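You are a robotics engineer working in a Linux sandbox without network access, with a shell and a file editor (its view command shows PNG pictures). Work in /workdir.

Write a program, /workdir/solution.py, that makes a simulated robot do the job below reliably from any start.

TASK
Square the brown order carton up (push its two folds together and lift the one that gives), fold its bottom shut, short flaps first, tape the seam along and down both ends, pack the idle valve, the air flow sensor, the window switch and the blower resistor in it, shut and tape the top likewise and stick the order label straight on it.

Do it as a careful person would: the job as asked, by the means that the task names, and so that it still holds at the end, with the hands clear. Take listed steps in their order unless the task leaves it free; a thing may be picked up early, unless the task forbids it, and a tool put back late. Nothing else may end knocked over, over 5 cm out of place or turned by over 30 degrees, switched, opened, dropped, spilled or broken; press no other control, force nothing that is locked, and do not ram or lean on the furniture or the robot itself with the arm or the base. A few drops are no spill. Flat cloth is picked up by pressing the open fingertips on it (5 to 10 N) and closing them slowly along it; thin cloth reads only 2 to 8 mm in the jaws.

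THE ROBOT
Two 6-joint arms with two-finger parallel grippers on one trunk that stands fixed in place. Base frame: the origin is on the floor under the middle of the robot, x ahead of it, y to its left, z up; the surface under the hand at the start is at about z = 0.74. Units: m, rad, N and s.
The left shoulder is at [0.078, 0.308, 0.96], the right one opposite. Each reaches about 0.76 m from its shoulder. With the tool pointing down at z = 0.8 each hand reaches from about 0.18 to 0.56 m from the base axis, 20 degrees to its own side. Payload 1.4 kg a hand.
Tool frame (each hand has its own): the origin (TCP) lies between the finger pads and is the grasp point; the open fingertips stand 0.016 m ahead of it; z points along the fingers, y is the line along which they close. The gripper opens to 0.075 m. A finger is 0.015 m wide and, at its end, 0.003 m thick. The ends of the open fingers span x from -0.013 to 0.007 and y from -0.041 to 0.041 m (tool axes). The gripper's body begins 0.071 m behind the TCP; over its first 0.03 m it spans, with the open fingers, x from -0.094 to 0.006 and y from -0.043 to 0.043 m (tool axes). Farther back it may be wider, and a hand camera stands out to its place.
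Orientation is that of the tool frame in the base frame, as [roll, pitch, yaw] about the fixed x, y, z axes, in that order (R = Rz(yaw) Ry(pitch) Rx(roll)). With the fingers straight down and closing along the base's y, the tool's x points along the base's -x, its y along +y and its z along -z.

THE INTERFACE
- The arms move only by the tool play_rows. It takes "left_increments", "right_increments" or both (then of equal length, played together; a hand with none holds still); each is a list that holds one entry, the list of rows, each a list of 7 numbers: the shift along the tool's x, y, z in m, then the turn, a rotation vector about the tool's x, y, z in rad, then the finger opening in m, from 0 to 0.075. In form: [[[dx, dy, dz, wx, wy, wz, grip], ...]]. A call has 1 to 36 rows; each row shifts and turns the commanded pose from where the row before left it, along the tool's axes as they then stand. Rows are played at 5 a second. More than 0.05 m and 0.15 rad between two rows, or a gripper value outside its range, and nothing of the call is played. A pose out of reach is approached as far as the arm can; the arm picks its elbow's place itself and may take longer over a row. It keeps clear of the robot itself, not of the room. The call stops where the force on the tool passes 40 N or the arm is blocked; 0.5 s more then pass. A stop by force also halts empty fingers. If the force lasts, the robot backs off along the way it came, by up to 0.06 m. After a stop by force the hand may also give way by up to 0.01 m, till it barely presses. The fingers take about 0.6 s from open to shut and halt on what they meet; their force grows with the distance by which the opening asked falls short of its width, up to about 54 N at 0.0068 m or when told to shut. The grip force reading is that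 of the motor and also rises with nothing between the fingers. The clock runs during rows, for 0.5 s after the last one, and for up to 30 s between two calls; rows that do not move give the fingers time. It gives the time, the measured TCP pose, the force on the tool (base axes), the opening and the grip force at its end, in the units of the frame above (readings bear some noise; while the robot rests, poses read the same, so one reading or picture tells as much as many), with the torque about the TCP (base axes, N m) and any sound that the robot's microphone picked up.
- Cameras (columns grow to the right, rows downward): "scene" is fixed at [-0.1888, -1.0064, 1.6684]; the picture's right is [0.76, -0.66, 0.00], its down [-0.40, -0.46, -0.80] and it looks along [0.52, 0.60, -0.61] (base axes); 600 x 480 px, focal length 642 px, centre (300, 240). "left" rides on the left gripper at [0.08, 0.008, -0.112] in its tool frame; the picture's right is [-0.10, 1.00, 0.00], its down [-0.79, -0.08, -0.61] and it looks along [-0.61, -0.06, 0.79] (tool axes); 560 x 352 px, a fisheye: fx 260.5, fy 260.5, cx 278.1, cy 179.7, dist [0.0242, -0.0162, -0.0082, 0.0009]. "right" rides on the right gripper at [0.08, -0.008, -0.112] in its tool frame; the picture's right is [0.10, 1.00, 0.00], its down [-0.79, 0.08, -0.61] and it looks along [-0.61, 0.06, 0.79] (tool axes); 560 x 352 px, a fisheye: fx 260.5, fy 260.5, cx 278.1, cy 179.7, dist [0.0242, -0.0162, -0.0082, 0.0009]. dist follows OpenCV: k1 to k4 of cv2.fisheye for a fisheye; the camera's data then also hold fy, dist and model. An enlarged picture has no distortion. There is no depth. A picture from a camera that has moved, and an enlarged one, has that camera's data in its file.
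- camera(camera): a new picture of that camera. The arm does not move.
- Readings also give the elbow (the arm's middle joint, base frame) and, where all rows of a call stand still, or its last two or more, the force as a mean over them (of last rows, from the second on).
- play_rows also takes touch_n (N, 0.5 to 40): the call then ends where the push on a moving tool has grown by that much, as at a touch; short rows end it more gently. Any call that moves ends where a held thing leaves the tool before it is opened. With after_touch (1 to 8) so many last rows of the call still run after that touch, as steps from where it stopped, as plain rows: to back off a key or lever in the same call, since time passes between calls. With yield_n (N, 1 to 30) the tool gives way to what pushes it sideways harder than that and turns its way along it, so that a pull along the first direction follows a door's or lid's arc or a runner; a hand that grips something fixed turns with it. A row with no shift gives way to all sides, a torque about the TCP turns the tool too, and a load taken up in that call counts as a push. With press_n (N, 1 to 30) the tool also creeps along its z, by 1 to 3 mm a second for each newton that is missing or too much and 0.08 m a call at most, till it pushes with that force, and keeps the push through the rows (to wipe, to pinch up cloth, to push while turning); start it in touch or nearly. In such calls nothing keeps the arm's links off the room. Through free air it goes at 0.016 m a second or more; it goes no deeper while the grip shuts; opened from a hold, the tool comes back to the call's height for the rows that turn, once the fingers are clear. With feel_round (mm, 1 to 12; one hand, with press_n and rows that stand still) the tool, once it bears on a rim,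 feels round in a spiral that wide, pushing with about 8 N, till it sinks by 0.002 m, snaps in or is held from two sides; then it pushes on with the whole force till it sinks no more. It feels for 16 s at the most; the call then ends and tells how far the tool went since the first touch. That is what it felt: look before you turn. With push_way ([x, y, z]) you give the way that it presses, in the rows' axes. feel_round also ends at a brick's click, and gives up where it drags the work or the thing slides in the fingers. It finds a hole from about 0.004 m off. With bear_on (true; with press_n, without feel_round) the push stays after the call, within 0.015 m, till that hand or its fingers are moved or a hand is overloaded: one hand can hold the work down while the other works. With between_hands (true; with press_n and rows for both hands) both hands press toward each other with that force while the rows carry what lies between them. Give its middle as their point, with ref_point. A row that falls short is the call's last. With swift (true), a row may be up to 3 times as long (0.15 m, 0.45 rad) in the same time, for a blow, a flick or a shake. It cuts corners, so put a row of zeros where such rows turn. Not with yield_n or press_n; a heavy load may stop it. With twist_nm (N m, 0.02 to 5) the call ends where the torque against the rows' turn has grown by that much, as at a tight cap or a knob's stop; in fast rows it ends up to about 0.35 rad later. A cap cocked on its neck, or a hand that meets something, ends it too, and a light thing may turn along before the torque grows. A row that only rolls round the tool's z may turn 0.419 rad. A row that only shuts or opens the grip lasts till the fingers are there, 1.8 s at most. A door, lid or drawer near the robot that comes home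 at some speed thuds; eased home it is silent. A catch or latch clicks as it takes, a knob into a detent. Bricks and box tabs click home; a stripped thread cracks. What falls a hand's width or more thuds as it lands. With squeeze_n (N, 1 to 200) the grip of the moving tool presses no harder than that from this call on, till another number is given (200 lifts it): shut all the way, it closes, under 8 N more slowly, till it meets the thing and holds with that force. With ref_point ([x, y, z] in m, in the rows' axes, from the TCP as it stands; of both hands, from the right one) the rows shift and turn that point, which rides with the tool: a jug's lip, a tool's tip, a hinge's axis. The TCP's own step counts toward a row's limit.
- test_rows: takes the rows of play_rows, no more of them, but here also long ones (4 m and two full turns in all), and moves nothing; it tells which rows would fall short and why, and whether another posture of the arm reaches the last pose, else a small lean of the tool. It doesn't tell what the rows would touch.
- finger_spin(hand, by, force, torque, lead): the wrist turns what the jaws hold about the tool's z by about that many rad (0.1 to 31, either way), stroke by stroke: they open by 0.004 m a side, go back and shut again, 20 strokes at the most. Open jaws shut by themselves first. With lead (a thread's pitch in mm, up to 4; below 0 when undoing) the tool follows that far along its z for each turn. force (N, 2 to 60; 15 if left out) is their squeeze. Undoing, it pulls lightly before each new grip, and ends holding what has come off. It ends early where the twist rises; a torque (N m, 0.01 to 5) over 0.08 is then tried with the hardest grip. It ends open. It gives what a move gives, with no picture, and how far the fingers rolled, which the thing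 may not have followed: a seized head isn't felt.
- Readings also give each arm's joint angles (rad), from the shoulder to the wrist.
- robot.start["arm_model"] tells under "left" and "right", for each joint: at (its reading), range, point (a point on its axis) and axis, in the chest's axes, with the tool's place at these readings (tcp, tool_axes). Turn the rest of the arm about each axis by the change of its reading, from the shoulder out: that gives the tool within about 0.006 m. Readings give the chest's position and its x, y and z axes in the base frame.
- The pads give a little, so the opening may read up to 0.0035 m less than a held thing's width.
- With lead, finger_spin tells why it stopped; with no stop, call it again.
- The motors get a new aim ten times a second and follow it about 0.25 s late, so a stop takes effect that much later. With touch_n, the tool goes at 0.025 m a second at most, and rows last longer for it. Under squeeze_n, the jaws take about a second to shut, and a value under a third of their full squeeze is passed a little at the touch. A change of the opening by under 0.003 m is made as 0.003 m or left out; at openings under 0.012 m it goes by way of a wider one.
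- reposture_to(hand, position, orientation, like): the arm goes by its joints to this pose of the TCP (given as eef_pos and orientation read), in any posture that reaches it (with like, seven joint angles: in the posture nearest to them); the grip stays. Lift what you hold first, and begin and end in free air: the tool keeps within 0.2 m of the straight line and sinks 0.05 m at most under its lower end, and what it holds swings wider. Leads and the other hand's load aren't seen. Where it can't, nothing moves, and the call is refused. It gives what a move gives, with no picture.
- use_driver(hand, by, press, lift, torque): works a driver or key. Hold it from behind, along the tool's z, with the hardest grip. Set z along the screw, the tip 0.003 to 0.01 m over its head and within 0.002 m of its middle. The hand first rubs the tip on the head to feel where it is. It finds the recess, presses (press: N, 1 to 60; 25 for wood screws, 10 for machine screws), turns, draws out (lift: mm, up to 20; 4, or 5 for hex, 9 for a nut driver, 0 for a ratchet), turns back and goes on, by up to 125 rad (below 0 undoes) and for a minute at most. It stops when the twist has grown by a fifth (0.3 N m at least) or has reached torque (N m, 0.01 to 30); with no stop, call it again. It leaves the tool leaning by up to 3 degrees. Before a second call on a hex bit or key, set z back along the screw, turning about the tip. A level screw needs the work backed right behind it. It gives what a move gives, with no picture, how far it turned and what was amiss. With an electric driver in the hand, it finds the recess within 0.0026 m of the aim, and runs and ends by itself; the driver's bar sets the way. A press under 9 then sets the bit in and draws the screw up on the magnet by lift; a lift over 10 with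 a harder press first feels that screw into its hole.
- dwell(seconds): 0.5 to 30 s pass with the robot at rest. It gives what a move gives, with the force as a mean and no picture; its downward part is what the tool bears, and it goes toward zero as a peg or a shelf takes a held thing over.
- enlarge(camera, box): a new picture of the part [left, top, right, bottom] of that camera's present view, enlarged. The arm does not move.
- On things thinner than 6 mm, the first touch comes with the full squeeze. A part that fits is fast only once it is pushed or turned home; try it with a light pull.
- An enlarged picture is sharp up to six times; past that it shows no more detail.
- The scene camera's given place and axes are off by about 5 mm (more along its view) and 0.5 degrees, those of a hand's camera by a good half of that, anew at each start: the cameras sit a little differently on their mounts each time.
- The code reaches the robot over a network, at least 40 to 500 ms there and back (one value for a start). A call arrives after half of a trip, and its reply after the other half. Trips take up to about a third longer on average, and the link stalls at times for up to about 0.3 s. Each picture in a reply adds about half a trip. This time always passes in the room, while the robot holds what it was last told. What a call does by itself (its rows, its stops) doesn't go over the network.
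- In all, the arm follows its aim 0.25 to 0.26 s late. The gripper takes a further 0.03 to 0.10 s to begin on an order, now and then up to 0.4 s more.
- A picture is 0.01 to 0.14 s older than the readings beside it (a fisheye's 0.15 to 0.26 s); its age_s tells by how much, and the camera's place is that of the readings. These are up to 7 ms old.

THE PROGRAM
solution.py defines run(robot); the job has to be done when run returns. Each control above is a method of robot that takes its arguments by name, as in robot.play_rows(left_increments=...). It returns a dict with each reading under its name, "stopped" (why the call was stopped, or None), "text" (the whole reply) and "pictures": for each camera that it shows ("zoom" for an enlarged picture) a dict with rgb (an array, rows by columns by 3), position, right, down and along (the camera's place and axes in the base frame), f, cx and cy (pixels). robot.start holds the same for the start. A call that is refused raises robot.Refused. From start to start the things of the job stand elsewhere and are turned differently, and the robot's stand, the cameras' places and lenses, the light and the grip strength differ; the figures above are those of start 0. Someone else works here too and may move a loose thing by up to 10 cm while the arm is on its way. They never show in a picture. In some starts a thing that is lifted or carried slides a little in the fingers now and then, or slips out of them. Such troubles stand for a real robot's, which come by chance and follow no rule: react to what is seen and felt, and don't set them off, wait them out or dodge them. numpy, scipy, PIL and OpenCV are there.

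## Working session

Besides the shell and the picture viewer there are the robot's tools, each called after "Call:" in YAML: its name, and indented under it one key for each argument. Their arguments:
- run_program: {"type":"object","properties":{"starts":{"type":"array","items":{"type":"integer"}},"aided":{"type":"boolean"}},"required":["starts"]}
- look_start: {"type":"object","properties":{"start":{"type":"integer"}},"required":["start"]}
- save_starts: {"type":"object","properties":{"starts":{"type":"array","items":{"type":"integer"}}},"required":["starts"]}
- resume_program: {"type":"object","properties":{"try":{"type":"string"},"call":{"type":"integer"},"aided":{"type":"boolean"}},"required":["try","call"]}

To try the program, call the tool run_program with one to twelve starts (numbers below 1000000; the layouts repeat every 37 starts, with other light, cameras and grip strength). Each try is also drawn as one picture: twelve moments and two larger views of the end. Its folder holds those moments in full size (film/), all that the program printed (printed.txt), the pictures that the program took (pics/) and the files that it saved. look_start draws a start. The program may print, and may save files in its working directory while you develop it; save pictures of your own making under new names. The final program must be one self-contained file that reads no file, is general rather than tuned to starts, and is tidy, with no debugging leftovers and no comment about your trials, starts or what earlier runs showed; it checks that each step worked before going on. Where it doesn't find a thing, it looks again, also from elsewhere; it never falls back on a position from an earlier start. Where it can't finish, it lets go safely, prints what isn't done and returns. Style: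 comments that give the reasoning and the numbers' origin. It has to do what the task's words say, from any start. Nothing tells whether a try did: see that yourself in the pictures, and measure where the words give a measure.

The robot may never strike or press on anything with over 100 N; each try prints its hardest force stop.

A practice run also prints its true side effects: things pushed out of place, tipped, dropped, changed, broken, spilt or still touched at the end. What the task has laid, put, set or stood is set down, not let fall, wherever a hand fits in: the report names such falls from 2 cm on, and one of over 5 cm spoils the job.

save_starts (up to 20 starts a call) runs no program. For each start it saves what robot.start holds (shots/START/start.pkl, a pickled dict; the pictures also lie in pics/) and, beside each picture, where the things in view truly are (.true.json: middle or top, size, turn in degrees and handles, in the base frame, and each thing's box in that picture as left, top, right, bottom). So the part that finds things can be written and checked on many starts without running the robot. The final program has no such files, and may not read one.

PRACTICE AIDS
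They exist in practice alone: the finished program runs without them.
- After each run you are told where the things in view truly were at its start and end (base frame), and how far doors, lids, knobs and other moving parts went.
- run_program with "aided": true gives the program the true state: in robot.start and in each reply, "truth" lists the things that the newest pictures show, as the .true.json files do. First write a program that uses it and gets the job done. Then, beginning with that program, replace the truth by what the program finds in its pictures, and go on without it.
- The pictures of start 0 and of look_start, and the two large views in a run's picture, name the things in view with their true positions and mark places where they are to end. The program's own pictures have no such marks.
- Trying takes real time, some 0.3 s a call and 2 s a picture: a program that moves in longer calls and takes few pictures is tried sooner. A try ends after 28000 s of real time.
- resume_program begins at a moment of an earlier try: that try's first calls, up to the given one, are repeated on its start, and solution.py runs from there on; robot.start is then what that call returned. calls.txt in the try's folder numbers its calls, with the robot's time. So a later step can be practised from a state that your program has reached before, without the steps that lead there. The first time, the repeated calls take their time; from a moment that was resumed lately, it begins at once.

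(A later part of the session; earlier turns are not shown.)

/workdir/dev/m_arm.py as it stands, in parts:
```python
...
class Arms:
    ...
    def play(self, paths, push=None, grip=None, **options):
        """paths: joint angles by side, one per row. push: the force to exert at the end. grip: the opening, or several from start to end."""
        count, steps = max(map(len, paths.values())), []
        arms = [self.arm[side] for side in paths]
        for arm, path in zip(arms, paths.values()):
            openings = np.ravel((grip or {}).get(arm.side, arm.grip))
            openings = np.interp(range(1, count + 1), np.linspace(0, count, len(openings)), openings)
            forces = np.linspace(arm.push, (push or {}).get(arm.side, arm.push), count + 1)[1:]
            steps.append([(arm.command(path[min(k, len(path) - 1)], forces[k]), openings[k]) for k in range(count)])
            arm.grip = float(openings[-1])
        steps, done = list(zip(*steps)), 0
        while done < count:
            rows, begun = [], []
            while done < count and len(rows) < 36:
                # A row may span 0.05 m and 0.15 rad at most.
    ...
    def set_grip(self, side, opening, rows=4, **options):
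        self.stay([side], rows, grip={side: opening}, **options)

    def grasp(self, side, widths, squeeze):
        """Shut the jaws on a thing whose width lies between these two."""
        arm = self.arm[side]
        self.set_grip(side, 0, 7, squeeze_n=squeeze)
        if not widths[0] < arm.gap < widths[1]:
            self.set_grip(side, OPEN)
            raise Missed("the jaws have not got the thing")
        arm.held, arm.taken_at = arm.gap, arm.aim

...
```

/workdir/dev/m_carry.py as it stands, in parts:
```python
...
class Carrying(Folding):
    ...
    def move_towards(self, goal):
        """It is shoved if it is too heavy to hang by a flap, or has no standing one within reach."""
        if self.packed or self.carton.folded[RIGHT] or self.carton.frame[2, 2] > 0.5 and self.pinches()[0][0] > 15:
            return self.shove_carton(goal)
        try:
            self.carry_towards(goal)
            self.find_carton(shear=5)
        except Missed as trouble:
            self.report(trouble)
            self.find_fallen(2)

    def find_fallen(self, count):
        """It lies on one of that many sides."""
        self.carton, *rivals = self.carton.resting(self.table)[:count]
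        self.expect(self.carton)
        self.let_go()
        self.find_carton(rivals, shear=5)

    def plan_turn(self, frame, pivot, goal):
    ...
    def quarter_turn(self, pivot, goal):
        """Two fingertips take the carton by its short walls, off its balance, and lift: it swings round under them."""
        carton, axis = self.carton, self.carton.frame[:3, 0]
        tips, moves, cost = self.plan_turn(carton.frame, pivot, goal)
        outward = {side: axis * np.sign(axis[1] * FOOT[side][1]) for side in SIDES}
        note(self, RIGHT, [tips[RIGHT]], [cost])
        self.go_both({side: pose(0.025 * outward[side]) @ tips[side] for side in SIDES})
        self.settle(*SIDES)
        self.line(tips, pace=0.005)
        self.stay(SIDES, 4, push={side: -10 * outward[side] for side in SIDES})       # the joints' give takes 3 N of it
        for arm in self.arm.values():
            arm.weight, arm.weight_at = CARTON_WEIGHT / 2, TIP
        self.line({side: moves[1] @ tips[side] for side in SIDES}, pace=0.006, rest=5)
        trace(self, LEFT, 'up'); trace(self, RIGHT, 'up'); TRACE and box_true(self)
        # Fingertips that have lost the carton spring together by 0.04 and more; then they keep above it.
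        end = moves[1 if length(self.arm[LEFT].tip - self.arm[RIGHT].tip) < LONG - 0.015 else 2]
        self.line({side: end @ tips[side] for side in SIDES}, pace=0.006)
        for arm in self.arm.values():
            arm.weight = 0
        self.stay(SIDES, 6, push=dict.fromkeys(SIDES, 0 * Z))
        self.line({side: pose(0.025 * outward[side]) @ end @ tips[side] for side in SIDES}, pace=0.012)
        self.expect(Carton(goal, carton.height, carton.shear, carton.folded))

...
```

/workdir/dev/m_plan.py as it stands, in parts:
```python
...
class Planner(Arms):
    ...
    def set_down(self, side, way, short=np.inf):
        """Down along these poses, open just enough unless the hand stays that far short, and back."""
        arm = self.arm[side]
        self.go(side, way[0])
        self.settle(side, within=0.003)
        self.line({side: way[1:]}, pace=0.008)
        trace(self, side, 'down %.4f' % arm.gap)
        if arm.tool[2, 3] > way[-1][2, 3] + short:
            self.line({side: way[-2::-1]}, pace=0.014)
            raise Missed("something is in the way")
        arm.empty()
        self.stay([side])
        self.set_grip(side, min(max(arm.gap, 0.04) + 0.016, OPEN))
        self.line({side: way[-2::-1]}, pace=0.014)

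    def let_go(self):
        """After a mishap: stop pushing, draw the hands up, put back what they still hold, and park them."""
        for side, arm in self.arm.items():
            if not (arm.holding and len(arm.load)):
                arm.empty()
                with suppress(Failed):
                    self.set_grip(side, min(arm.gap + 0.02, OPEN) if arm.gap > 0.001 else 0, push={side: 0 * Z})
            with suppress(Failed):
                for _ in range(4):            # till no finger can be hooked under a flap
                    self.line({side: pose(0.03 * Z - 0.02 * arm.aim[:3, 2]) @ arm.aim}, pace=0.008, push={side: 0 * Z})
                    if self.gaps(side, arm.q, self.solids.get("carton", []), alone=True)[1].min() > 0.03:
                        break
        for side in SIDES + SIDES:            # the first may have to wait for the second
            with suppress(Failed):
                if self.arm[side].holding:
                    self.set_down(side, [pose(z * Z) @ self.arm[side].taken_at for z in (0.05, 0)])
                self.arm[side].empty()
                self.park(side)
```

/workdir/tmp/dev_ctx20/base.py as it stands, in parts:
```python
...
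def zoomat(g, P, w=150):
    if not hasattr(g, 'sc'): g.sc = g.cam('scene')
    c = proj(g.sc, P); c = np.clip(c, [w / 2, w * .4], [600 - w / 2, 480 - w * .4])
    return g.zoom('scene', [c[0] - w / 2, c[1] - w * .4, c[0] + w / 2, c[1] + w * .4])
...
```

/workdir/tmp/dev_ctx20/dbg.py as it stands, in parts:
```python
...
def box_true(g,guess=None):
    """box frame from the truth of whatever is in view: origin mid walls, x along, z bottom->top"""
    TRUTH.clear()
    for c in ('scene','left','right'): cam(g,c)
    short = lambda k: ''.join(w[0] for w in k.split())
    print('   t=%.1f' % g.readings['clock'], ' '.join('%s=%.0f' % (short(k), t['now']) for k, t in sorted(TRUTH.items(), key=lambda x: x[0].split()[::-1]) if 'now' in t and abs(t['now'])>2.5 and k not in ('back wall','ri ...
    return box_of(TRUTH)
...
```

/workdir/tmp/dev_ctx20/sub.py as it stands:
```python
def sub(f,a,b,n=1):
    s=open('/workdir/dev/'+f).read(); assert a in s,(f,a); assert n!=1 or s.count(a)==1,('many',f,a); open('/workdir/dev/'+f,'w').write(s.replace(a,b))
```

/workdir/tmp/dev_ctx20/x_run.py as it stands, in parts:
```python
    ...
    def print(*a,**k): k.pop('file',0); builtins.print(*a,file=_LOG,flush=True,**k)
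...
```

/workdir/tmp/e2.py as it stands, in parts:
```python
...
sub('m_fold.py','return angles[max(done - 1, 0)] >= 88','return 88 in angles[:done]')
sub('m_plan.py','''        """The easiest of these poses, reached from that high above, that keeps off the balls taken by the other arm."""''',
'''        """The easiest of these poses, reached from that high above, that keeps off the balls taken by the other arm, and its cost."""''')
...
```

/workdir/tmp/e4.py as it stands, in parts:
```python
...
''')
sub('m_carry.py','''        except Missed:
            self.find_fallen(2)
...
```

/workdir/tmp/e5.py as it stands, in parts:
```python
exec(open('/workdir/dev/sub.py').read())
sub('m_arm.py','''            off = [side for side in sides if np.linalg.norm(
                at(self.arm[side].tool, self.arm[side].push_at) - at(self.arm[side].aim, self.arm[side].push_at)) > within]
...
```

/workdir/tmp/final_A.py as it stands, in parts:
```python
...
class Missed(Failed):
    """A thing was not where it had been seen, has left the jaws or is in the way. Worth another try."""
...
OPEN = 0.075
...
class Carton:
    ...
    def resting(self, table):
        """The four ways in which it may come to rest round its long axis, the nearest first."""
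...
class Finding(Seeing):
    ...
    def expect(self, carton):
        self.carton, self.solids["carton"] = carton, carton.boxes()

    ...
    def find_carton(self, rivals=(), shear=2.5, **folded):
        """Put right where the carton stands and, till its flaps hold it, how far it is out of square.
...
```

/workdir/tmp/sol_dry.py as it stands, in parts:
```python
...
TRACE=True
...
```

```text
 1521 s: done packing the parts
 1680 s: done folding the top
 1866 s: done taping the top
 1921 s: done putting the tape gun back
 2000 s: done laying the label on
 2085 s: done pressing the label down

start 159: the program ran to its end; ended at 1803 s after 777 calls; force stops 0; side effects: none; picture: runs/112_start159/film.png
truly, at the start (base frame, m): idle valve middle [0.317, 0.288, 0.75], turned -8.0 degrees; brown order carton inside top [0.405, -0.105, 0.82], turned -113.0 degrees; air flow sensor middle [0.34, 0.121, 0.745], turned 77.0 degrees; window switch middle [0.432, 0.141, 0.747], turned 38.0 degrees; blower resistor middle [0.427, 0.254, 0.747], turned 156.0 degrees; order label middle [0.578, 0.154, 0.807], turned -54.0 degrees; brown order carton front bottom flap middle [0.36, -0.086, 0.734], turned to 0.0 degrees (shut 90.0, open 0.0); brown order carton left bottom flap middle [0.377, -0.055, 0.741], turned to 0.0 degrees (shut 90.0, open 0.0); brown order carton back bottom flap middle [0.294, -0.243, 0.744], turned to 0.0 degrees (shut 90.0, open 0.0); brown order carton left wall middle [0.46, -0.09, 0.741], turned to 2.0 degrees (shut 90.0, open 0.0); brown order carton right bottom flap middle [0.284, -0.277, 0.737], turned to -0.0 degrees (shut 90.0, open 0.0); brown order carton back wall middle [0.381, -0.279, 0.744], turned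 to 178.0 degrees (shut 90.0, open 0.0); brown order carton right wall middle [0.367, -0.312, 0.737], turned to 2.0 degrees (shut 90.0, open 0.0); brown order carton left top flap middle [0.543, -0.124, 0.741], turned to 0.0 degrees (shut 90.0, open 0.0); brown order carton front top flap middle [0.533, -0.158, 0.734], turned to 0.0 degrees (shut 90.0, open 0.0); brown order carton back top flap middle [0.468, -0.315, 0.744], turned to 0.0 degrees (shut 90.0, open 0.0)
truly, at the end (base frame, m): brown order carton middle [0.535, -0.203, 0.784], turned -60.0 degrees; order label middle [0.425, -0.266, 0.837], turned -148.0 degrees; brown order carton back top flap middle [0.422, -0.268, 0.835], turned to 90.2 degrees (shut 90.0, open 0.0); brown order carton right top flap middle [0.499, -0.315, 0.831], turned to 89.9 degrees (shut 90.0, open 0.0); brown order carton back wall middle [0.385, -0.29, 0.784], turned to 90.3 degrees (shut 90.0, open 0.0); brown order carton left top flap middle [0.421, -0.178, 0.831], turned to 89.9 degrees (shut 90.0, open 0.0); brown order carton front top flap middle [0.497, -0.224, 0.835], turned to 90.2 degrees (shut 90.0, open 0.0); brown order carton right wall middle [0.52, -0.352, 0.784], turned to 89.7 degrees (shut 90.0, open 0.0)
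truly, parts that move: brown order carton front bottom flap turns from 90 (shut) to 0 (open) degrees: 0 at the start, -3.7 to 90.3 on the way, 90 at the end; brown order carton left bottom flap turns from 90 (shut) to 0 (open) degrees: 0 at the start, 0 to 118.8 on the way, 89.7 at the end; brown order carton back bottom flap turns from 90 (shut) to 0 (open) degrees: 0 at the start, -14.1 to 90.3 on the way, 90 at the end; brown order carton left wall turns from 90 (shut) to 0 (open) degrees: 2 at the start, 2 to 135 on the way, 89.7 at the end; brown order carton right bottom flap turns from 90 (shut) to 0 (open) degrees: -0 at the start, -1.2 to 155.8 on the way, 89.7 at the end; brown order carton back wall turns from 90 (shut) to 0 (open) degrees: 178 at the start, 45 to 178 on the way, 90.3 at the end; brown order carton right wall turns from 90 (shut) to 0 (open) degrees: 2 at the start, 2 to 135 on the way, 89.7 at the end; brown order carton left top flap turns from 90 (shut) to 0 (open) degrees: 0 at the start, 0 to 115.4 on the way, 89.9 at the end
   50 s: done finding the things
   50 s: done making room
  185 s: done squaring the carton up
  256 s: done standing it up
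  423 s: done folding the bottom
  576 s: the tape has not taken
  623 s: the seam is not taped yet
  788 s: done taping the bottom
  910 s: done turning it over
 1012 s: a part has been moved
 1258 s: done packing the parts
 1431 s: done folding the top
 1597 s: done taping the top
 1649 s: done putting the tape gun back
 1720 s: done laying the label on
 1791 s: done pressing the label down

start 160: the program ran to its end; ended at 1592 s after 700 calls; force stops 0; side effects: none; picture: runs/112_start160/film.png
truly, at the start (base frame, m): brown order carton middle [0.462, 0.012, 0.739], turned -80.0 degrees; idle valve middle [0.483, 0.214, 0.755], turned 80.0 degrees; brown order carton inside top [0.418, 0.004, 0.826], turned -80.0 degrees; air flow sensor middle [0.234, 0.353, 0.75], turned 81.0 degrees; window switch middle [0.346, 0.389, 0.753], turned 45.0 degrees; blower resistor middle [0.275, 0.27, 0.752], turned 174.0 degrees; order label middle [0.566, 0.279, 0.812], turned -80.0 degrees; brown order carton front bottom flap middle [0.37, -0.005, 0.739], turned to 0.0 degrees (shut 90.0, open 0.0); brown order carton left bottom flap middle [0.367, 0.03, 0.746], turned to 0.0 degrees (shut 90.0, open 0.0); brown order carton back bottom flap middle [0.4, -0.172, 0.749], turned to 0.0 degrees (shut 90.0, open 0.0); brown order carton left wall middle [0.456, 0.046, 0.746], turned to 2.0 degrees (shut 90.0, open 0.0); brown order carton right bottom flap middle [0.41, -0.206, 0.742], turned to -0.0 degrees (shut 90.0, open 0.0); label feeder middle [0.592, 0.284, 0.775], turned -80.0 degrees; brown order carton back wall middle [0.492, -0.155, 0.749], turned to 178.0 degrees (shut 90.0, open 0.0); brown order carton left top flap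 middle [0.544, 0.062, 0.746], turned to 0.0 degrees (shut 90.0, open 0.0); brown order carton right wall middle [0.498, -0.19, 0.742], turned to 2.0 degrees (shut 90.0, open 0.0)
truly, at the end (base frame, m): brown order carton middle [0.564, -0.118, 0.789], turned -49.0 degrees; order label middle [0.467, -0.196, 0.842], turned -138.0 degrees; brown order carton back top flap middle [0.461, -0.198, 0.84], turned to 90.2 degrees (shut 90.0, open 0.0); brown order carton back wall middle [0.428, -0.226, 0.79], turned to 87.9 degrees (shut 90.0, open 0.0); label feeder middle [0.592, 0.284, 0.775], turned -80.0 degrees
truly, parts that move: brown order carton front bottom flap turns from 90 (shut) to 0 (open) degrees: 0 at the start, -4.6 to 90.3 on the way, 90 at the end; brown order carton left bottom flap turns from 90 (shut) to 0 (open) degrees: 0 at the start, 0 to 120.5 on the way, 89.7 at the end; brown order carton back bottom flap turns from 90 (shut) to 0 (open) degrees: 0 at the start, -8.3 to 90.3 on the way, 90 at the end; brown order carton left wall turns from 90 (shut) to 0 (open) degrees: 2 at the start, 2 to 135 on the way, 92.1 at the end; brown order carton right bottom flap turns from 90 (shut) to 0 (open) degrees: -0 at the start, -1.2 to 157.4 on the way, 89.7 at the end; brown order carton back wall turns from 90 (shut) to 0 (open) degrees: 178 at the start, 45 to 178 on the way, 87.9 at the end; brown order carton left top flap turns from 90 (shut) to 0 (open) degrees: 0 at the start, 0 to 116.2 on the way, 89.9 at the end; brown order carton right wall turns from 90 (shut) to 0 (open) degrees: 2 at the start, 2 to 135 on the way, 92.1 at the end
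   51 s: done finding the things
  107 s: done making room
  231 s: done squaring the carton up
  279 s: done standing it up
  453 s: done folding the bottom
  611 s: done taping the bottom
  727 s: done turning it over
 1094 s: done packing the parts
 1234 s: done folding the top
 1392 s: done taping the top
 1438 s: done putting the tape gun back
 1510 s: done laying the label on
 1579 s: done pressing the label down

start 161: the program ran to its end; ended at 1741 s after 724 calls; force stops 0; side effects: none; picture: runs/112_start161/film.png
truly, at the start (base frame, m): idle valve middle [0.489, 0.065, 0.759], turned -88.0 degrees; brown order carton inside top [0.495, -0.147, 0.829], turned -110.0 degrees; air flow sensor middle [0.387, 0.046, 0.754], turned -154.0 degrees; window switch middle [0.405, 0.131, 0.756], turned 2.0 degrees; blower resistor middle [0.454, 0.225, 0.756], turned -27.0 degrees; order label middle [0.649, 0.154, 0.816], turned -90.0 degrees; brown order carton front bottom flap middle [0.449, -0.13, 0.742], turned to 0.0 degrees (shut 90.0, open 0.0); brown order carton left bottom flap middle [0.465, -0.098, 0.749], turned to 0.0 degrees (shut 90.0, open 0.0); brown order carton back bottom flap middle [0.39, -0.289, 0.752], turned to 0.0 degrees (shut 90.0, open 0.0); brown order carton right bottom flap middle [0.382, -0.323, 0.745], turned to -0.0 degrees (shut 90.0, open 0.0); brown order carton left wall middle [0.549, -0.129, 0.749], turned to 2.0 degrees (shut 90.0, open 0.0); brown order carton back wall middle [0.478, -0.322, 0.752], turned to 178.0 degrees (shut 90.0, open 0.0); brown order carton right wall middle [0.466, -0.355, 0.745], turned to 2.0 degrees (shut 90.0, open 0.0); label feeder middle [0.675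, 0.154, 0.778], turned -90.0 degrees; brown order carton left top flap middle [0.634, -0.16, 0.749], turned to 0.0 degrees (shut 90.0, open 0.0); brown order carton front top flap middle [0.625, -0.195, 0.742], turned to 0.0 degrees (shut 90.0, open 0.0)
truly, at the end (base frame, m): brown order carton middle [0.558, -0.129, 0.793], turned -49.0 degrees; order label middle [0.529, -0.157, 0.846], turned -138.0 degrees; brown order carton back top flap middle [0.461, -0.215, 0.844], turned to 90.1 degrees (shut 90.0, open 0.0); brown order carton back wall middle [0.428, -0.243, 0.793], turned to 90.8 degrees (shut 90.0, open 0.0); brown order carton right top flap middle [0.544, -0.246, 0.84], turned to 90.0 degrees (shut 90.0, open 0.0)
truly, parts that move: brown order carton front bottom flap turns from 90 (shut) to 0 (open) degrees: 0 at the start, -5.1 to 90.5 on the way, 90 at the end; brown order carton left bottom flap turns from 90 (shut) to 0 (open) degrees: 0 at the start, 0 to 118.5 on the way, 89.7 at the end; brown order carton back bottom flap turns from 90 (shut) to 0 (open) degrees: 0 at the start, -14.4 to 90.3 on the way, 90 at the end; brown order carton right bottom flap turns from 90 (shut) to 0 (open) degrees: -0 at the start, -1.3 to 159.3 on the way, 89.7 at the end; brown order carton left wall turns from 90 (shut) to 0 (open) degrees: 2 at the start, 2 to 135 on the way, 89.2 at the end; brown order carton back wall turns from 90 (shut) to 0 (open) degrees: 178 at the start, 45 to 178 on the way, 90.8 at the end; brown order carton right wall turns from 90 (shut) to 0 (open) degrees: 2 at the start, 2 to 135 on the way, 89.2 at the end; brown order carton left top flap turns from 90 (shut) to 0 (open) degrees: 0 at the start, -0.8 to 111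 on the way, 90 at the end
   56 s: done finding the things
   56 s: done making room
  201 s: done squaring the carton up
  250 s: done standing it up
  449 s: done folding the bottom
  658 s: done taping the bottom
  829 s: done turning it over
  924 s: a part has been moved
 1203 s: done packing the parts
 1354 s: done folding the top
 1523 s: done taping the top
 1572 s: done putting the tape gun back
 1651 s: done laying the label on
 1727 s: done pressing the label down

start 162: the program ran to its end; ended at 1740 s after 727 calls; force stops 0; side effects: none; picture: runs/112_start162/film.png
truly, at the start (base frame, m): brown order carton middle [0.333, -0.273, 0.743], turned -97.0 degrees; idle valve middle [0.416, -0.047, 0.76], turned -144.0 degrees; brown order carton inside top [0.288, -0.267, 0.83], turned -97.0 degrees; air flow sensor middle [0.311, 0.061, 0.755], turned 147.0 degrees; window switch middle [0.268, -0.033, 0.757], turned 87.0 degrees; blower resistor middle [0.498, 0.081, 0.757], turned 161.0 degrees; order label middle [0.572, -0.132, 0.817], turned -73.0 degrees; brown order carton left wall middle [0.337, -0.238, 0.75], turned to 2.0 degrees (shut 90.0, open 0.0); brown order carton front top flap middle [0.426, -0.285, 0.743], turned to 0.0 degrees (shut 90.0, open 0.0); brown order carton left top flap middle [0.426, -0.249, 0.75], turned to 0.0 degrees (shut 90.0, open 0.0); brown order carton back wall middle [0.312, -0.442, 0.753], turned to 178.0 degrees (shut 90.0, open 0.0); brown order carton back top flap middle [0.405, -0.453, 0.753], turned to 0.0 degrees (shut 90.0, open 0.0); brown order carton front bottom flap middle [0.24, -0.261, 0.743], turned to 0.0 degrees (shut 90.0, open 0.0); brown order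 carton left bottom flap middle [0.248, -0.227, 0.75], turned to 0.0 degrees (shut 90.0, open 0.0); brown order carton back bottom flap middle [0.219, -0.43, 0.753], turned to 0.0 degrees (shut 90.0, open 0.0); label feeder middle [0.597, -0.124, 0.779], turned -73.0 degrees
truly, at the end (base frame, m): brown order carton middle [0.518, -0.244, 0.794], turned -50.0 degrees; order label middle [0.479, -0.276, 0.847], turned -139.0 degrees; brown order carton back top flap middle [0.42, -0.33, 0.845], turned to 90.2 degrees (shut 90.0, open 0.0); brown order carton back wall middle [0.387, -0.358, 0.794], turned to 90.9 degrees (shut 90.0, open 0.0); brown order carton left top flap middle [0.402, -0.241, 0.841], turned to 89.9 degrees (shut 90.0, open 0.0); brown order carton right top flap middle [0.503, -0.361, 0.841], turned to 90.0 degrees (shut 90.0, open 0.0); brown order carton front top flap middle [0.485, -0.272, 0.845], turned to 90.2 degrees (shut 90.0, open 0.0); brown order carton left wall middle [0.374, -0.208, 0.794], turned to 89.1 degrees (shut 90.0, open 0.0); brown order carton right wall middle [0.532, -0.394, 0.794], turned to 89.1 degrees (shut 90.0, open 0.0)
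truly, parts that move: brown order carton left wall turns from 90 (shut) to 0 (open) degrees: 2 at the start, 2 to 132.3 on the way, 89.1 at the end; brown order carton front top flap turns from 90 (shut) to 0 (open) degrees: 0 at the start, -0.1 to 90.3 on the way, 90.2 at the end; brown order carton left top flap turns from 90 (shut) to 0 (open) degrees: 0 at the start, 0 to 112.5 on the way, 89.9 at the end; brown order carton back wall turns from 90 (shut) to 0 (open) degrees: 178 at the start, 47.7 to 178 on the way, 90.9 at the end; brown order carton back top flap turns from 90 (shut) to 0 (open) degrees: 0 at the start, -3.6 to 90.3 on the way, 90.2 at the end; brown order carton front bottom flap turns from 90 (shut) to 0 (open) degrees: 0 at the start, -4.4 to 90.4 on the way, 90 at the end; brown order carton left bottom flap turns from 90 (shut) to 0 (open) degrees: 0 at the start, 0 to 118 on the way, 89.7 at the end; brown order carton back bottom flap turns from 90 (shut) to 0 (open) degrees: 0 at the start, -12 to 90.3 on the way, 90 at the end
   49 s: done finding the things
   96 s: stopped in row 9 (right hand): the held thing left the tool; the commanded pose is now the measured one
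  119 s: done making room
  255 s: done squaring the carton up
  298 s: done standing it up
  507 s: done folding the bottom
  707 s: done taping the bottom
  818 s: done turning it over
 1148 s: done packing the parts
 1340 s: done folding the top
 1505 s: done taping the top
 1557 s: done putting the tape gun back
 1657 s: done laying the label on
 1727 s: done pressing the label down

start 163: the program ran to its end; ended at 1888 s after 787 calls; force stops 0; side effects: none; picture: runs/112_start163/film.png
truly, at the start (base frame, m): brown order carton middle [0.497, -0.097, 0.744], turned -64.0 degrees; idle valve middle [0.569, 0.194, 0.76], turned 118.0 degrees; brown order carton inside top [0.457, -0.117, 0.831], turned -64.0 degrees; air flow sensor middle [0.426, 0.071, 0.755], turned 23.0 degrees; window switch middle [0.494, 0.312, 0.758], turned 48.0 degrees; blower resistor middle [0.618, 0.099, 0.757], turned -144.0 degrees; order label middle [0.717, 0.214, 0.817], turned -45.0 degrees; brown order carton left bottom flap middle [0.401, -0.105, 0.751], turned to 0.0 degrees (shut 90.0, open 0.0); brown order carton front bottom flap middle [0.412, -0.138, 0.744], turned to 0.0 degrees (shut 90.0, open 0.0); brown order carton left wall middle [0.482, -0.066, 0.751], turned to 2.0 degrees (shut 90.0, open 0.0); brown order carton back bottom flap middle [0.486, -0.291, 0.754], turned to 0.0 degrees (shut 90.0, open 0.0); brown order carton back wall middle [0.571, -0.25, 0.754], turned to 178.0 degrees (shut 90.0, open 0.0); brown order carton left top flap middle [0.563, -0.026, 0.751], turned to 0.0 degrees (shut 90.0, open 0.0); brown order carton front top flap middle [0.581, -0.056, 0.744], turned to 0.0 degrees (shut 90.0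, open 0.0); brown order carton back top flap middle [0.655, -0.209, 0.754], turned to 0.0 degrees (shut 90.0, open 0.0)
truly, at the end (base frame, m): brown order carton middle [0.581, -0.037, 0.795], turned -34.0 degrees; order label middle [0.548, -0.074, 0.847], turned -126.0 degrees
truly, parts that move: brown order carton left bottom flap turns from 90 (shut) to 0 (open) degrees: 0 at the start, 0 to 117.7 on the way, 89.7 at the end; brown order carton front bottom flap turns from 90 (shut) to 0 (open) degrees: 0 at the start, -3.6 to 90.3 on the way, 90 at the end; brown order carton left wall turns from 90 (shut) to 0 (open) degrees: 2 at the start, 2 to 135 on the way, 91.4 at the end; brown order carton back bottom flap turns from 90 (shut) to 0 (open) degrees: 0 at the start, -8.5 to 90.3 on the way, 90 at the end; brown order carton back wall turns from 90 (shut) to 0 (open) degrees: 178 at the start, 45 to 178 on the way, 88.6 at the end; brown order carton left top flap turns from 90 (shut) to 0 (open) degrees: 0 at the start, 0 to 112.5 on the way, 90 at the end; brown order carton front top flap turns from 90 (shut) to 0 (open) degrees: 0 at the start, -4.8 to 90.3 on the way, 90.2 at the end; brown order carton back top flap turns from 90 (shut) to 0 (open) degrees: 0 at the start, -3.4 to 90.4 on the way, 90.2 at the end
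   56 s: done finding the things
   56 s: done making room
  202 s: done squaring the carton up
  250 s: done standing it up
  494 s: done folding the bottom
  720 s: done taping the bottom
  843 s: done turning it over
 1073 s: a part has been moved
 1276 s: done packing the parts
 1433 s: done folding the top
 1623 s: done taping the top
 1714 s: done putting the tape gun back
 1795 s: done laying the label on
 1875 s: done pressing the label down

start 164: the program ran to its end; ended at 2489 s after 1128 calls; force stops 0; side effects: none; picture: runs/112_start164/film.png
truly, at the start (base frame, m): brown order carton middle [0.387, -0.341, 0.737], turned -78.0 degrees; idle valve middle [0.437, 0.013, 0.753], turned -79.0 degrees; brown order carton inside top [0.344, -0.35, 0.823], turned -78.0 degrees; air flow sensor middle [0.565, -0.149, 0.748], turned 157.0 degrees; window switch middle [0.388, -0.113, 0.75], turned -176.0 degrees; blower resistor middle [0.615, -0.049, 0.75], turned -12.0 degrees; order label middle [0.696, -0.187, 0.81], turned -105.0 degrees; brown order carton left wall middle [0.38, -0.306, 0.744], turned to 2.0 degrees (shut 90.0, open 0.0); brown order carton left bottom flap middle [0.292, -0.326, 0.744], turned to 0.0 degrees (shut 90.0, open 0.0); brown order carton front bottom flap middle [0.296, -0.361, 0.737], turned to 0.0 degrees (shut 90.0, open 0.0); brown order carton left top flap middle [0.468, -0.287, 0.744], turned to 0.0 degrees (shut 90.0, open 0.0); brown order carton front top flap middle [0.479, -0.32, 0.737], turned to 0.0 degrees (shut 90.0, open 0.0); brown order carton back wall middle [0.424, -0.507, 0.747], turned to 178.0 degrees (shut 90.0, open 0.0); brown order carton back bottom flap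 middle [0.332, -0.527, 0.747], turned to 0.0 degrees (shut 90.0, open 0.0); brown order carton back top flap middle [0.515, -0.486, 0.747], turned to 0.0 degrees (shut 90.0, open 0.0); label feeder middle [0.721, -0.194, 0.772], turned -105.0 degrees
truly, at the end (base frame, m): brown order carton middle [0.496, -0.203, 0.787], turned -22.0 degrees; order label middle [0.486, -0.243, 0.84], turned -114.0 degrees; brown order carton back top flap middle [0.45, -0.325, 0.838], turned to 90.1 degrees (shut 90.0, open 0.0); brown order carton left top flap middle [0.392, -0.254, 0.834], turned to 89.9 degrees (shut 90.0, open 0.0); brown order carton back wall middle [0.434, -0.365, 0.787], turned to 90.8 degrees (shut 90.0, open 0.0); brown order carton left wall middle [0.352, -0.239, 0.787], turned to 89.2 degrees (shut 90.0, open 0.0); brown order carton front top flap middle [0.48, -0.243, 0.838], turned to 90.2 degrees (shut 90.0, open 0.0); brown order carton right top flap middle [0.538, -0.313, 0.834], turned to 89.9 degrees (shut 90.0, open 0.0)
truly, parts that move: brown order carton left wall turns from 90 (shut) to 0 (open) degrees: 2 at the start, 2 to 135 on the way, 89.2 at the end; brown order carton left bottom flap turns from 90 (shut) to 0 (open) degrees: 0 at the start, 0 to 120.3 on the way, 89.7 at the end; brown order carton front bottom flap turns from 90 (shut) to 0 (open) degrees: 0 at the start, -3.8 to 90.4 on the way, 90 at the end; brown order carton left top flap turns from 90 (shut) to 0 (open) degrees: 0 at the start, 0 to 113.9 on the way, 89.9 at the end; brown order carton front top flap turns from 90 (shut) to 0 (open) degrees: 0 at the start, -1.4 to 90.3 on the way, 90.2 at the end; brown order carton back wall turns from 90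 (shut) to 0 (open) degrees: 178 at the start, 45 to 178 on the way, 90.8 at the end; brown order carton back bottom flap turns from 90 (shut) to 0 (open) degrees: 0 at the start, -25.3 to 90.3 on the way, 90 at the end; brown order carton back top flap turns from 90 (shut) to 0 (open) degrees: 0 at the start, -3.6 to 90.3 on the way, 90.1 at the end
   45 s: done finding the things
   45 s: done making room
  198 s: done squaring the carton up
  275 s: the right arm cannot reach
  319 s: the jaws have not got the thing
  361 s: the jaws have not got the thing
  420 s: done standing it up
  604 s: done folding the bottom
  798 s: done taping the bottom
  893 s: done turning it over
  993 s: the jaws have not got the thing
 1412 s: done packing the parts
 1586 s: done folding the top
 1739 s: the seam is not taped yet
 1871 s: the tape has not taken
 1914 s: the seam is not taped yet
 1999 s: the tape has not taken
 2039 s: the seam is not taped yet
 2207 s: done taping the top
 2255 s: done putting the tape gun back
 2412 s: done laying the label on
 2477 s: done pressing the label down
```

```bash
cd /workdir; ls runs/112_start153/ runs/112_start153/film; python3 - <<'EOF'
import cv2,glob,numpy as np
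print(cv2.imread('runs/112_start153/film.png').shape)
for f in sorted(glob.glob('runs/112_start153/film/*.png'))[-3:]: print(f,cv2.imread(f).shape)
ims=[]
for s in (153,156,157,158,159,160,161,162,163,164):
    p=sorted(glob.glob('runs/112_start%d/pics/*.png'%s),key=lambda f:int(f.split('/')[-1].split('_')[0]))[-1]
    im=cv2.imread(p); cv2.putText(im,str(s),(5,25),0,0.8,(0,255,255),2); ims.append(im)
ims+= [ims[0]*0]*2
cv2.imwrite('tmp/ends.png',np.vstack([np.hstack(ims[i:i+3]) for i in range(0,12,3)]))
EOF
```

```text
runs/112_start153/:
calls.txt
film
film.png
pics
printed.txt
solution.py

runs/112_start153/film:
00_0s.png
01_42s.png
02_106s.png
03_158s.png
04_293s.png
05_415s.png
06_640s.png
07_880s.png
08_1095s.png
09_1280s.png
10_1586s.png
11_1793s.png
(1000, 1280, 3)
runs/112_start153/film/09_1280s.png (400, 640, 3)
runs/112_start153/film/10_1586s.png (400, 640, 3)
runs/112_start153/film/11_1793s.png (400, 640, 3)
```

View /workdir/tmp/ends.png

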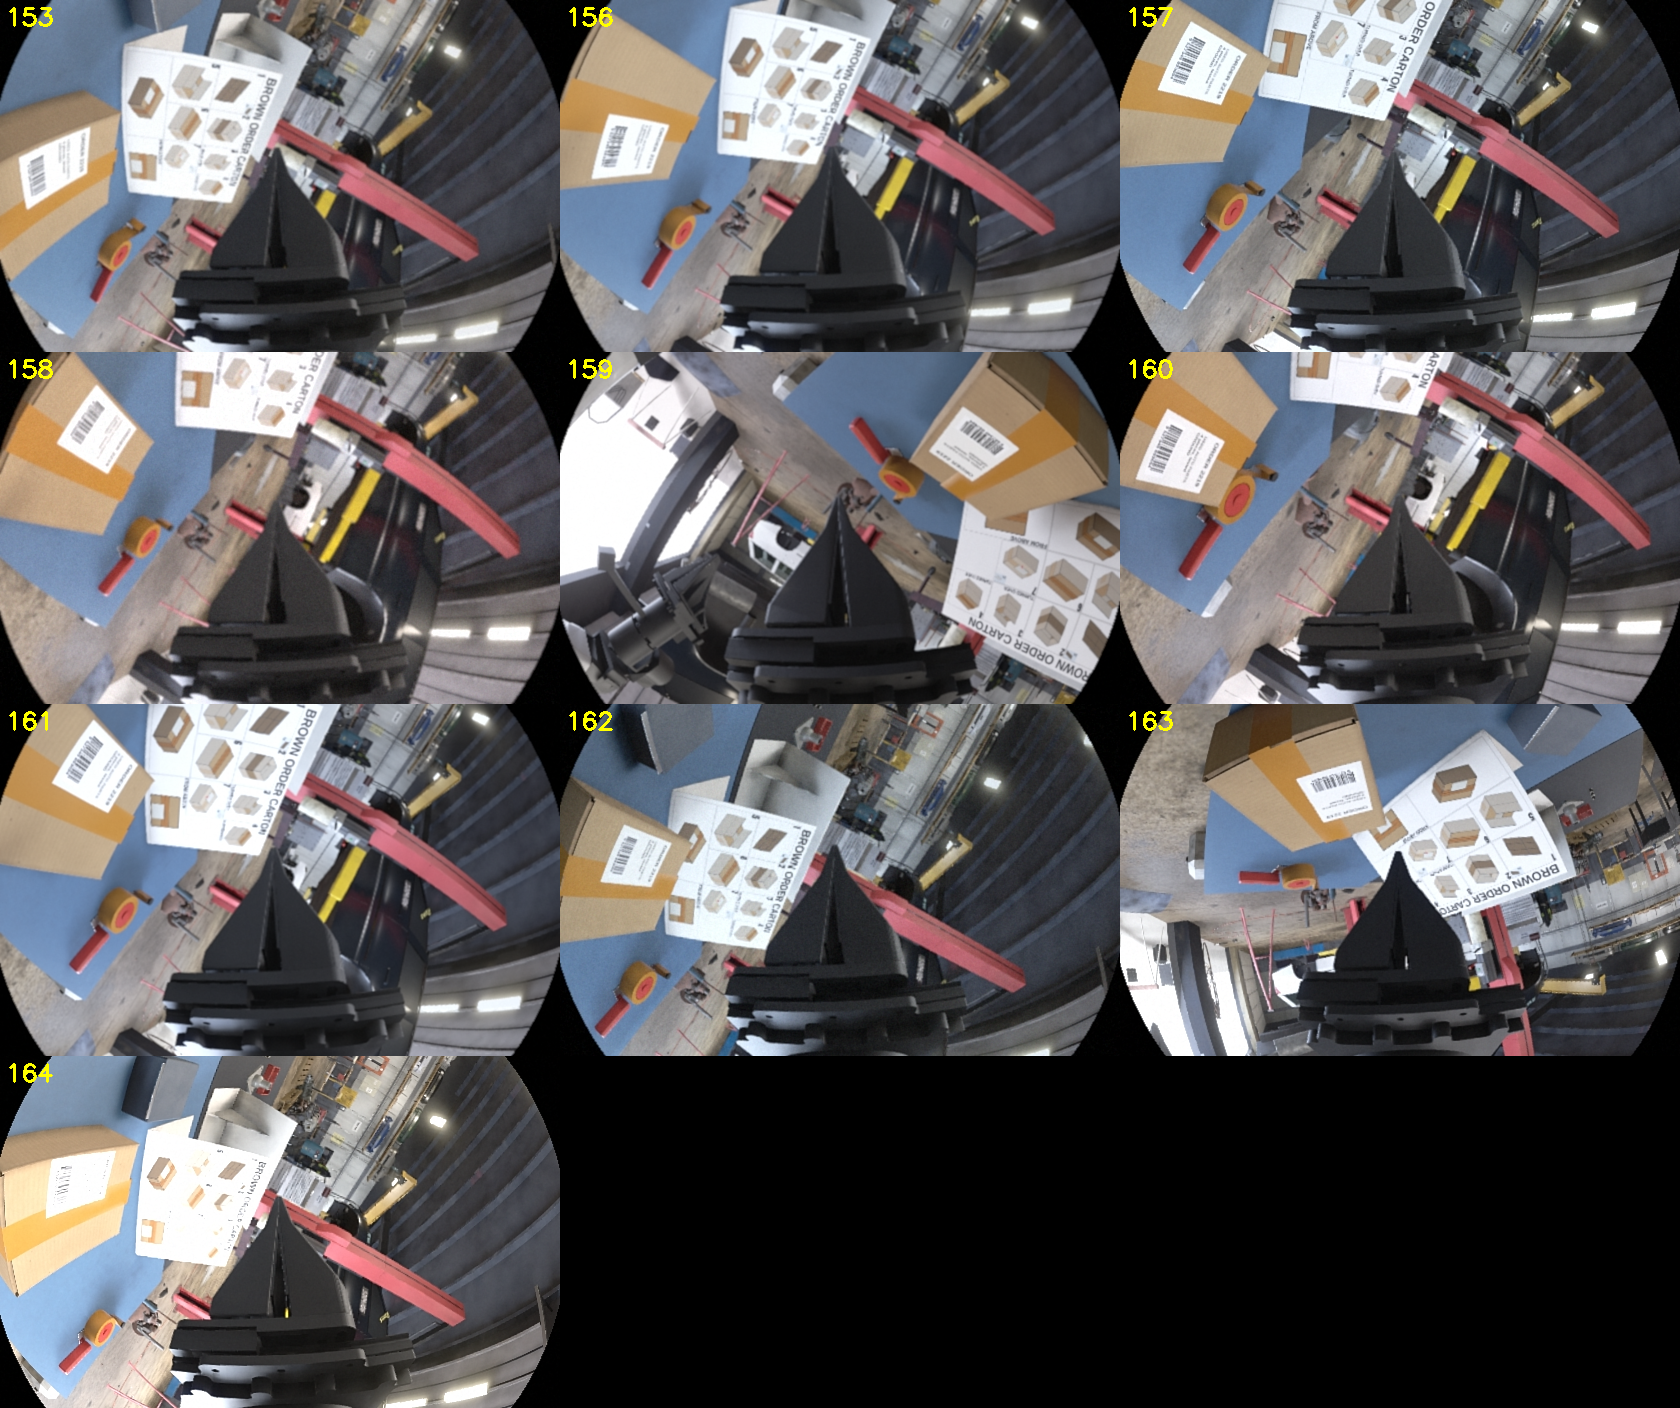

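View /workdir/runs/112_start154/film.png

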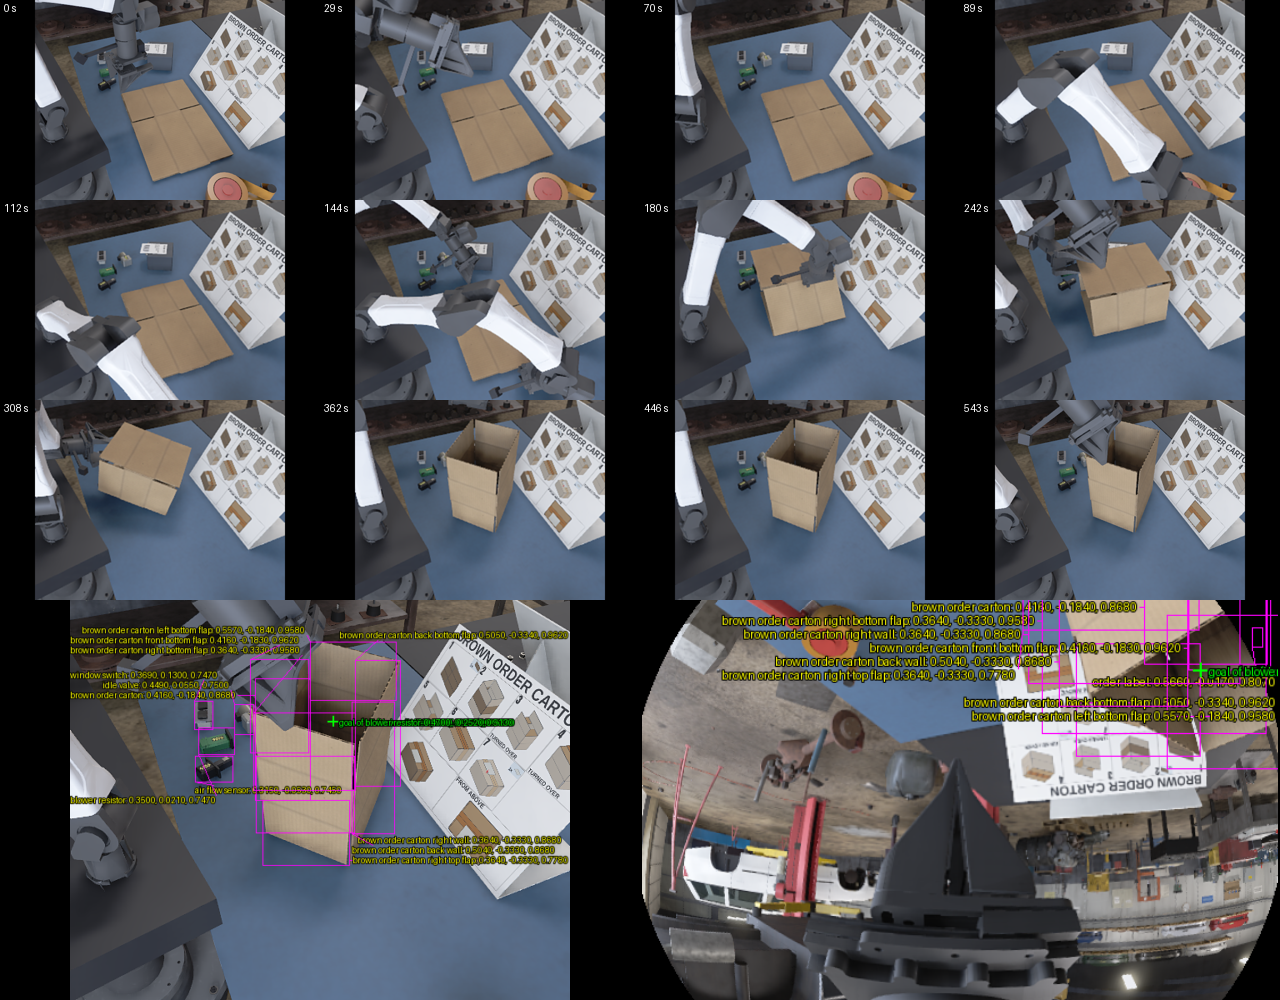

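```bash
cd /workdir && cat > dev/ends.py <<'EOF'
import cv2,glob,sys,numpy as np
ims=[]
for d in sorted(glob.glob('runs/%s_start*'%sys.argv[1])):
    im=cv2.imread(sorted(glob.glob(d+'/film/*.png'))[-1])[:340,110:530]; im=im.copy(); cv2.putText(im,d[-3:],(5,25),0,0.8,(0,255,255),2); ims.append(im)
ims+=[ims[0]*0]*(-len(ims)%4)
cv2.imwrite('tmp/ends.png',np.vstack([np.hstack(ims[i:i+4]) for i in range(0,len(ims),4)]))
EOF
python3 dev/ends.py 112; awk '$0 ~ /./' runs/112_start154/calls.txt | sed -n 95,165p | cut -c1-150 | tr '\n' ';'
```

```text
95 244.9 s play_rows;96 247.2 s play_rows;97 249.0 s play_rows;98 250.6 s play_rows;99 252.4 s play_rows;100 254.3 s play_rows;101 256.1 s play_rows;102 258.1 s play_rows;103 263.2 s play_rows;104 265.2 s play_rows;105 270.4 s play_rows;106 271.8 s dwell;107 272.1 s camera;108 282.7 s play_rows;109 291.7 s play_rows;110 292.7 s play_rows;111 293.9 s play_rows;112 295.6 s play_rows;113 297.8 s play_rows;114 299.5 s play_rows;115 301.7 s play_rows;116 303.9 s play_rows;117 305.6 s play_rows;118 307.6 s play_rows;119 309.3 s play_rows;120 311.1 s play_rows;121 312.9 s play_rows;122 315.0 s play_rows;123 322.0 s play_rows;124 325.2 s play_rows;125 326.6 s dwell;126 326.9 s camera;127 331.3 s play_rows;128 332.6 s dwell;129 332.9 s camera;130 333.4 s camera;131 341.4 s play_rows;132 343.1 s play_rows;133 345.1 s play_rows;134 346.7 s play_rows;135 348.8 s play_rows;136 351.6 s play_rows;137 354.8 s play_rows;138 356.1 s dwell;139 356.5 s camera;140 360.6 s play_rows;141 361.9 s dwell;142 362.2 s camera;143 362.8 s camera;144 371.0 s play_rows;145 372.6 s play_rows;146 374.7 s play_rows;147 376.3 s play_rows;148 378.4 s play_rows;149 381.3 s play_rows;150 384.5 s play_rows;151 385.8 s dwell;152 386.1 s camera;153 390.2 s play_rows;154 391.5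 s dwell;155 391.9 s camera;156 392.4 s camera;157 400.5 s play_rows;158 402.1 s play_rows;159 404.2 s play_rows;160 405.9 s play_rows;161 407.9 s play_rows;162 410.8 s play_rows;163 414.0 s play_rows;164 415.3 s dwell;165 415.6 s camera;
```

View /workdir/tmp/ends.png

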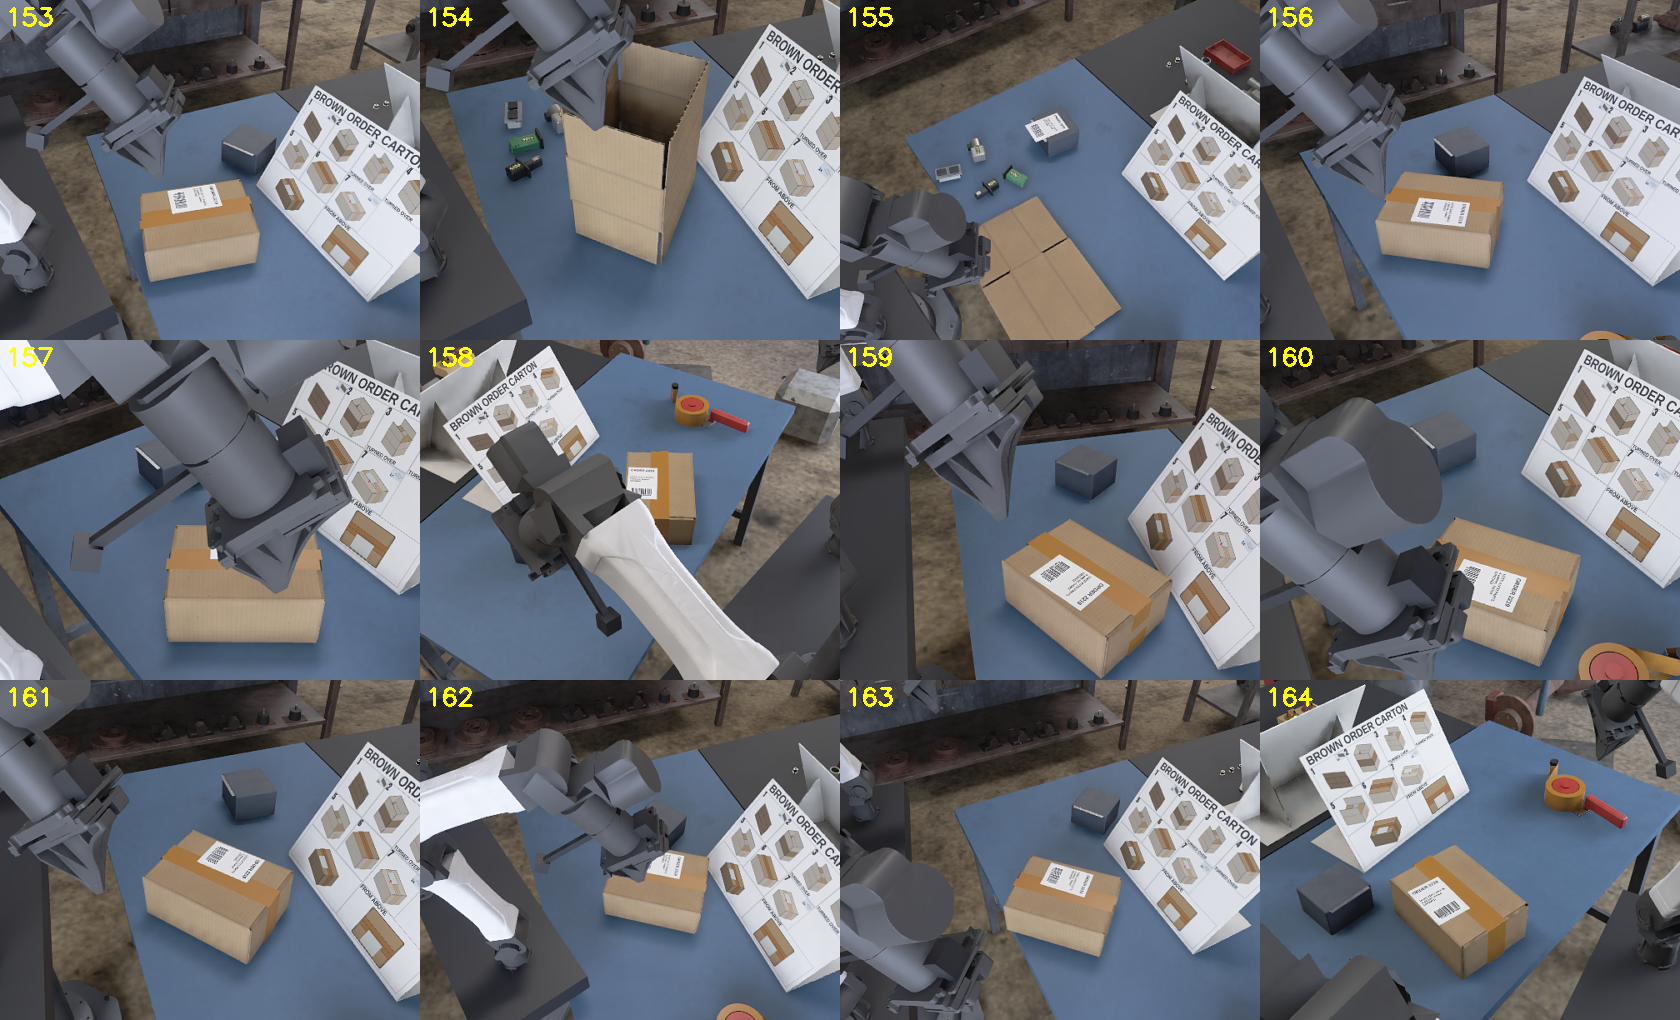

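```bash
cd /workdir && python3 - <<'EOF'
exec(open('/workdir/dev/sub.py').read())
sub('m_arm.py','''            openings = np.ravel((grip or {}).get(arm.side, arm.grip))
''','''            openings = np.ravel((grip or {}).get(arm.side, arm.grip)).clip(0, OPEN)
''')
sub('m_arm.py','''        if not widths[0] < arm.gap < widths[1]:
            self.set_grip(side, OPEN)
            raise Missed("the jaws have not got the thing")
''','''        gap = arm.gap
        if not widths[0] < gap < widths[1]:
            TRACE and (box_true(self), zoomat(self, arm.tip) if 0 else 0)
            self.set_grip(side, OPEN)
            raise Missed("the %s jaws have not got the thing (gap %.4f m)" % (side, gap))
''')
sub('m_arm.py','''(box_true(self), zoomat(self, arm.tip) if 0 else 0)''','''box_true(self)''')
sub('m_arm.py','''        arm.held, arm.taken_at = arm.gap, arm.aim''','''        arm.held, arm.taken_at = gap, arm.aim''')
sub('m_plan.py','''min(max(arm.gap, 0.04) + 0.016, OPEN)''','''max(arm.gap, 0.04) + 0.016''')
sub('m_plan.py','''min(arm.gap + 0.02, OPEN) if''','''arm.gap + 0.02 if''')
sub('m_carry.py','''            self.find_fallen(2)

    def find_fallen(self, count):
        """It lies on one of that many sides."""
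        self.carton, *rivals = self.carton.resting(self.table)[:count]
        self.expect(self.carton)
        self.let_go()
        self.find_carton(rivals, shear=5)
''','''            self.find_fallen()

    def find_fallen(self):
        """It lies, or stands with the end up by which it was held."""
        likeliest, rival, _ = [carton for carton in self.carton.resting(self.table) if carton.frame[2, 2] > -0.5]
        self.expect(likeliest)
        self.let_go()
        self.find_carton([rival], shear=5)
''')
EOF
grep -n "find_fallen" dev/*.py | grep -v m_carry; for d in runs/110_* runs/106_*; do echo -n "$(grep -c 'SAVED ready0' $d/log.txt)/$(grep -c 'SAVED ready4' $d/log.txt) "; done; grep -h "SAVED" runs/110_start150/log.txt | head -8; grep -h "not got" runs/1[01]*/log.txt | wc -l; dev/go.sh 'LAST=6; LIMIT=1500'
```

```text
1/1 1/1 1/1 1/1 1/1 1/1 2/1 1/1 4/10 1/1 2/2 1/0 2/3 1/1 1/2 1/1 1/1 1/1 1/1 1/0 1/1 4/2 1/2 1/0 SAVED found after call 29 t=46
SAVED s2 after call 56 t=104
SAVED s3 after call 110 t=229
SAVED s4 after call 139 t=300
SAVED short0 after call 179 t=400
SAVED s5 after call 205 t=464
SAVED ready0 after call 212 t=482
SAVED s6 after call 286 t=627
0
```

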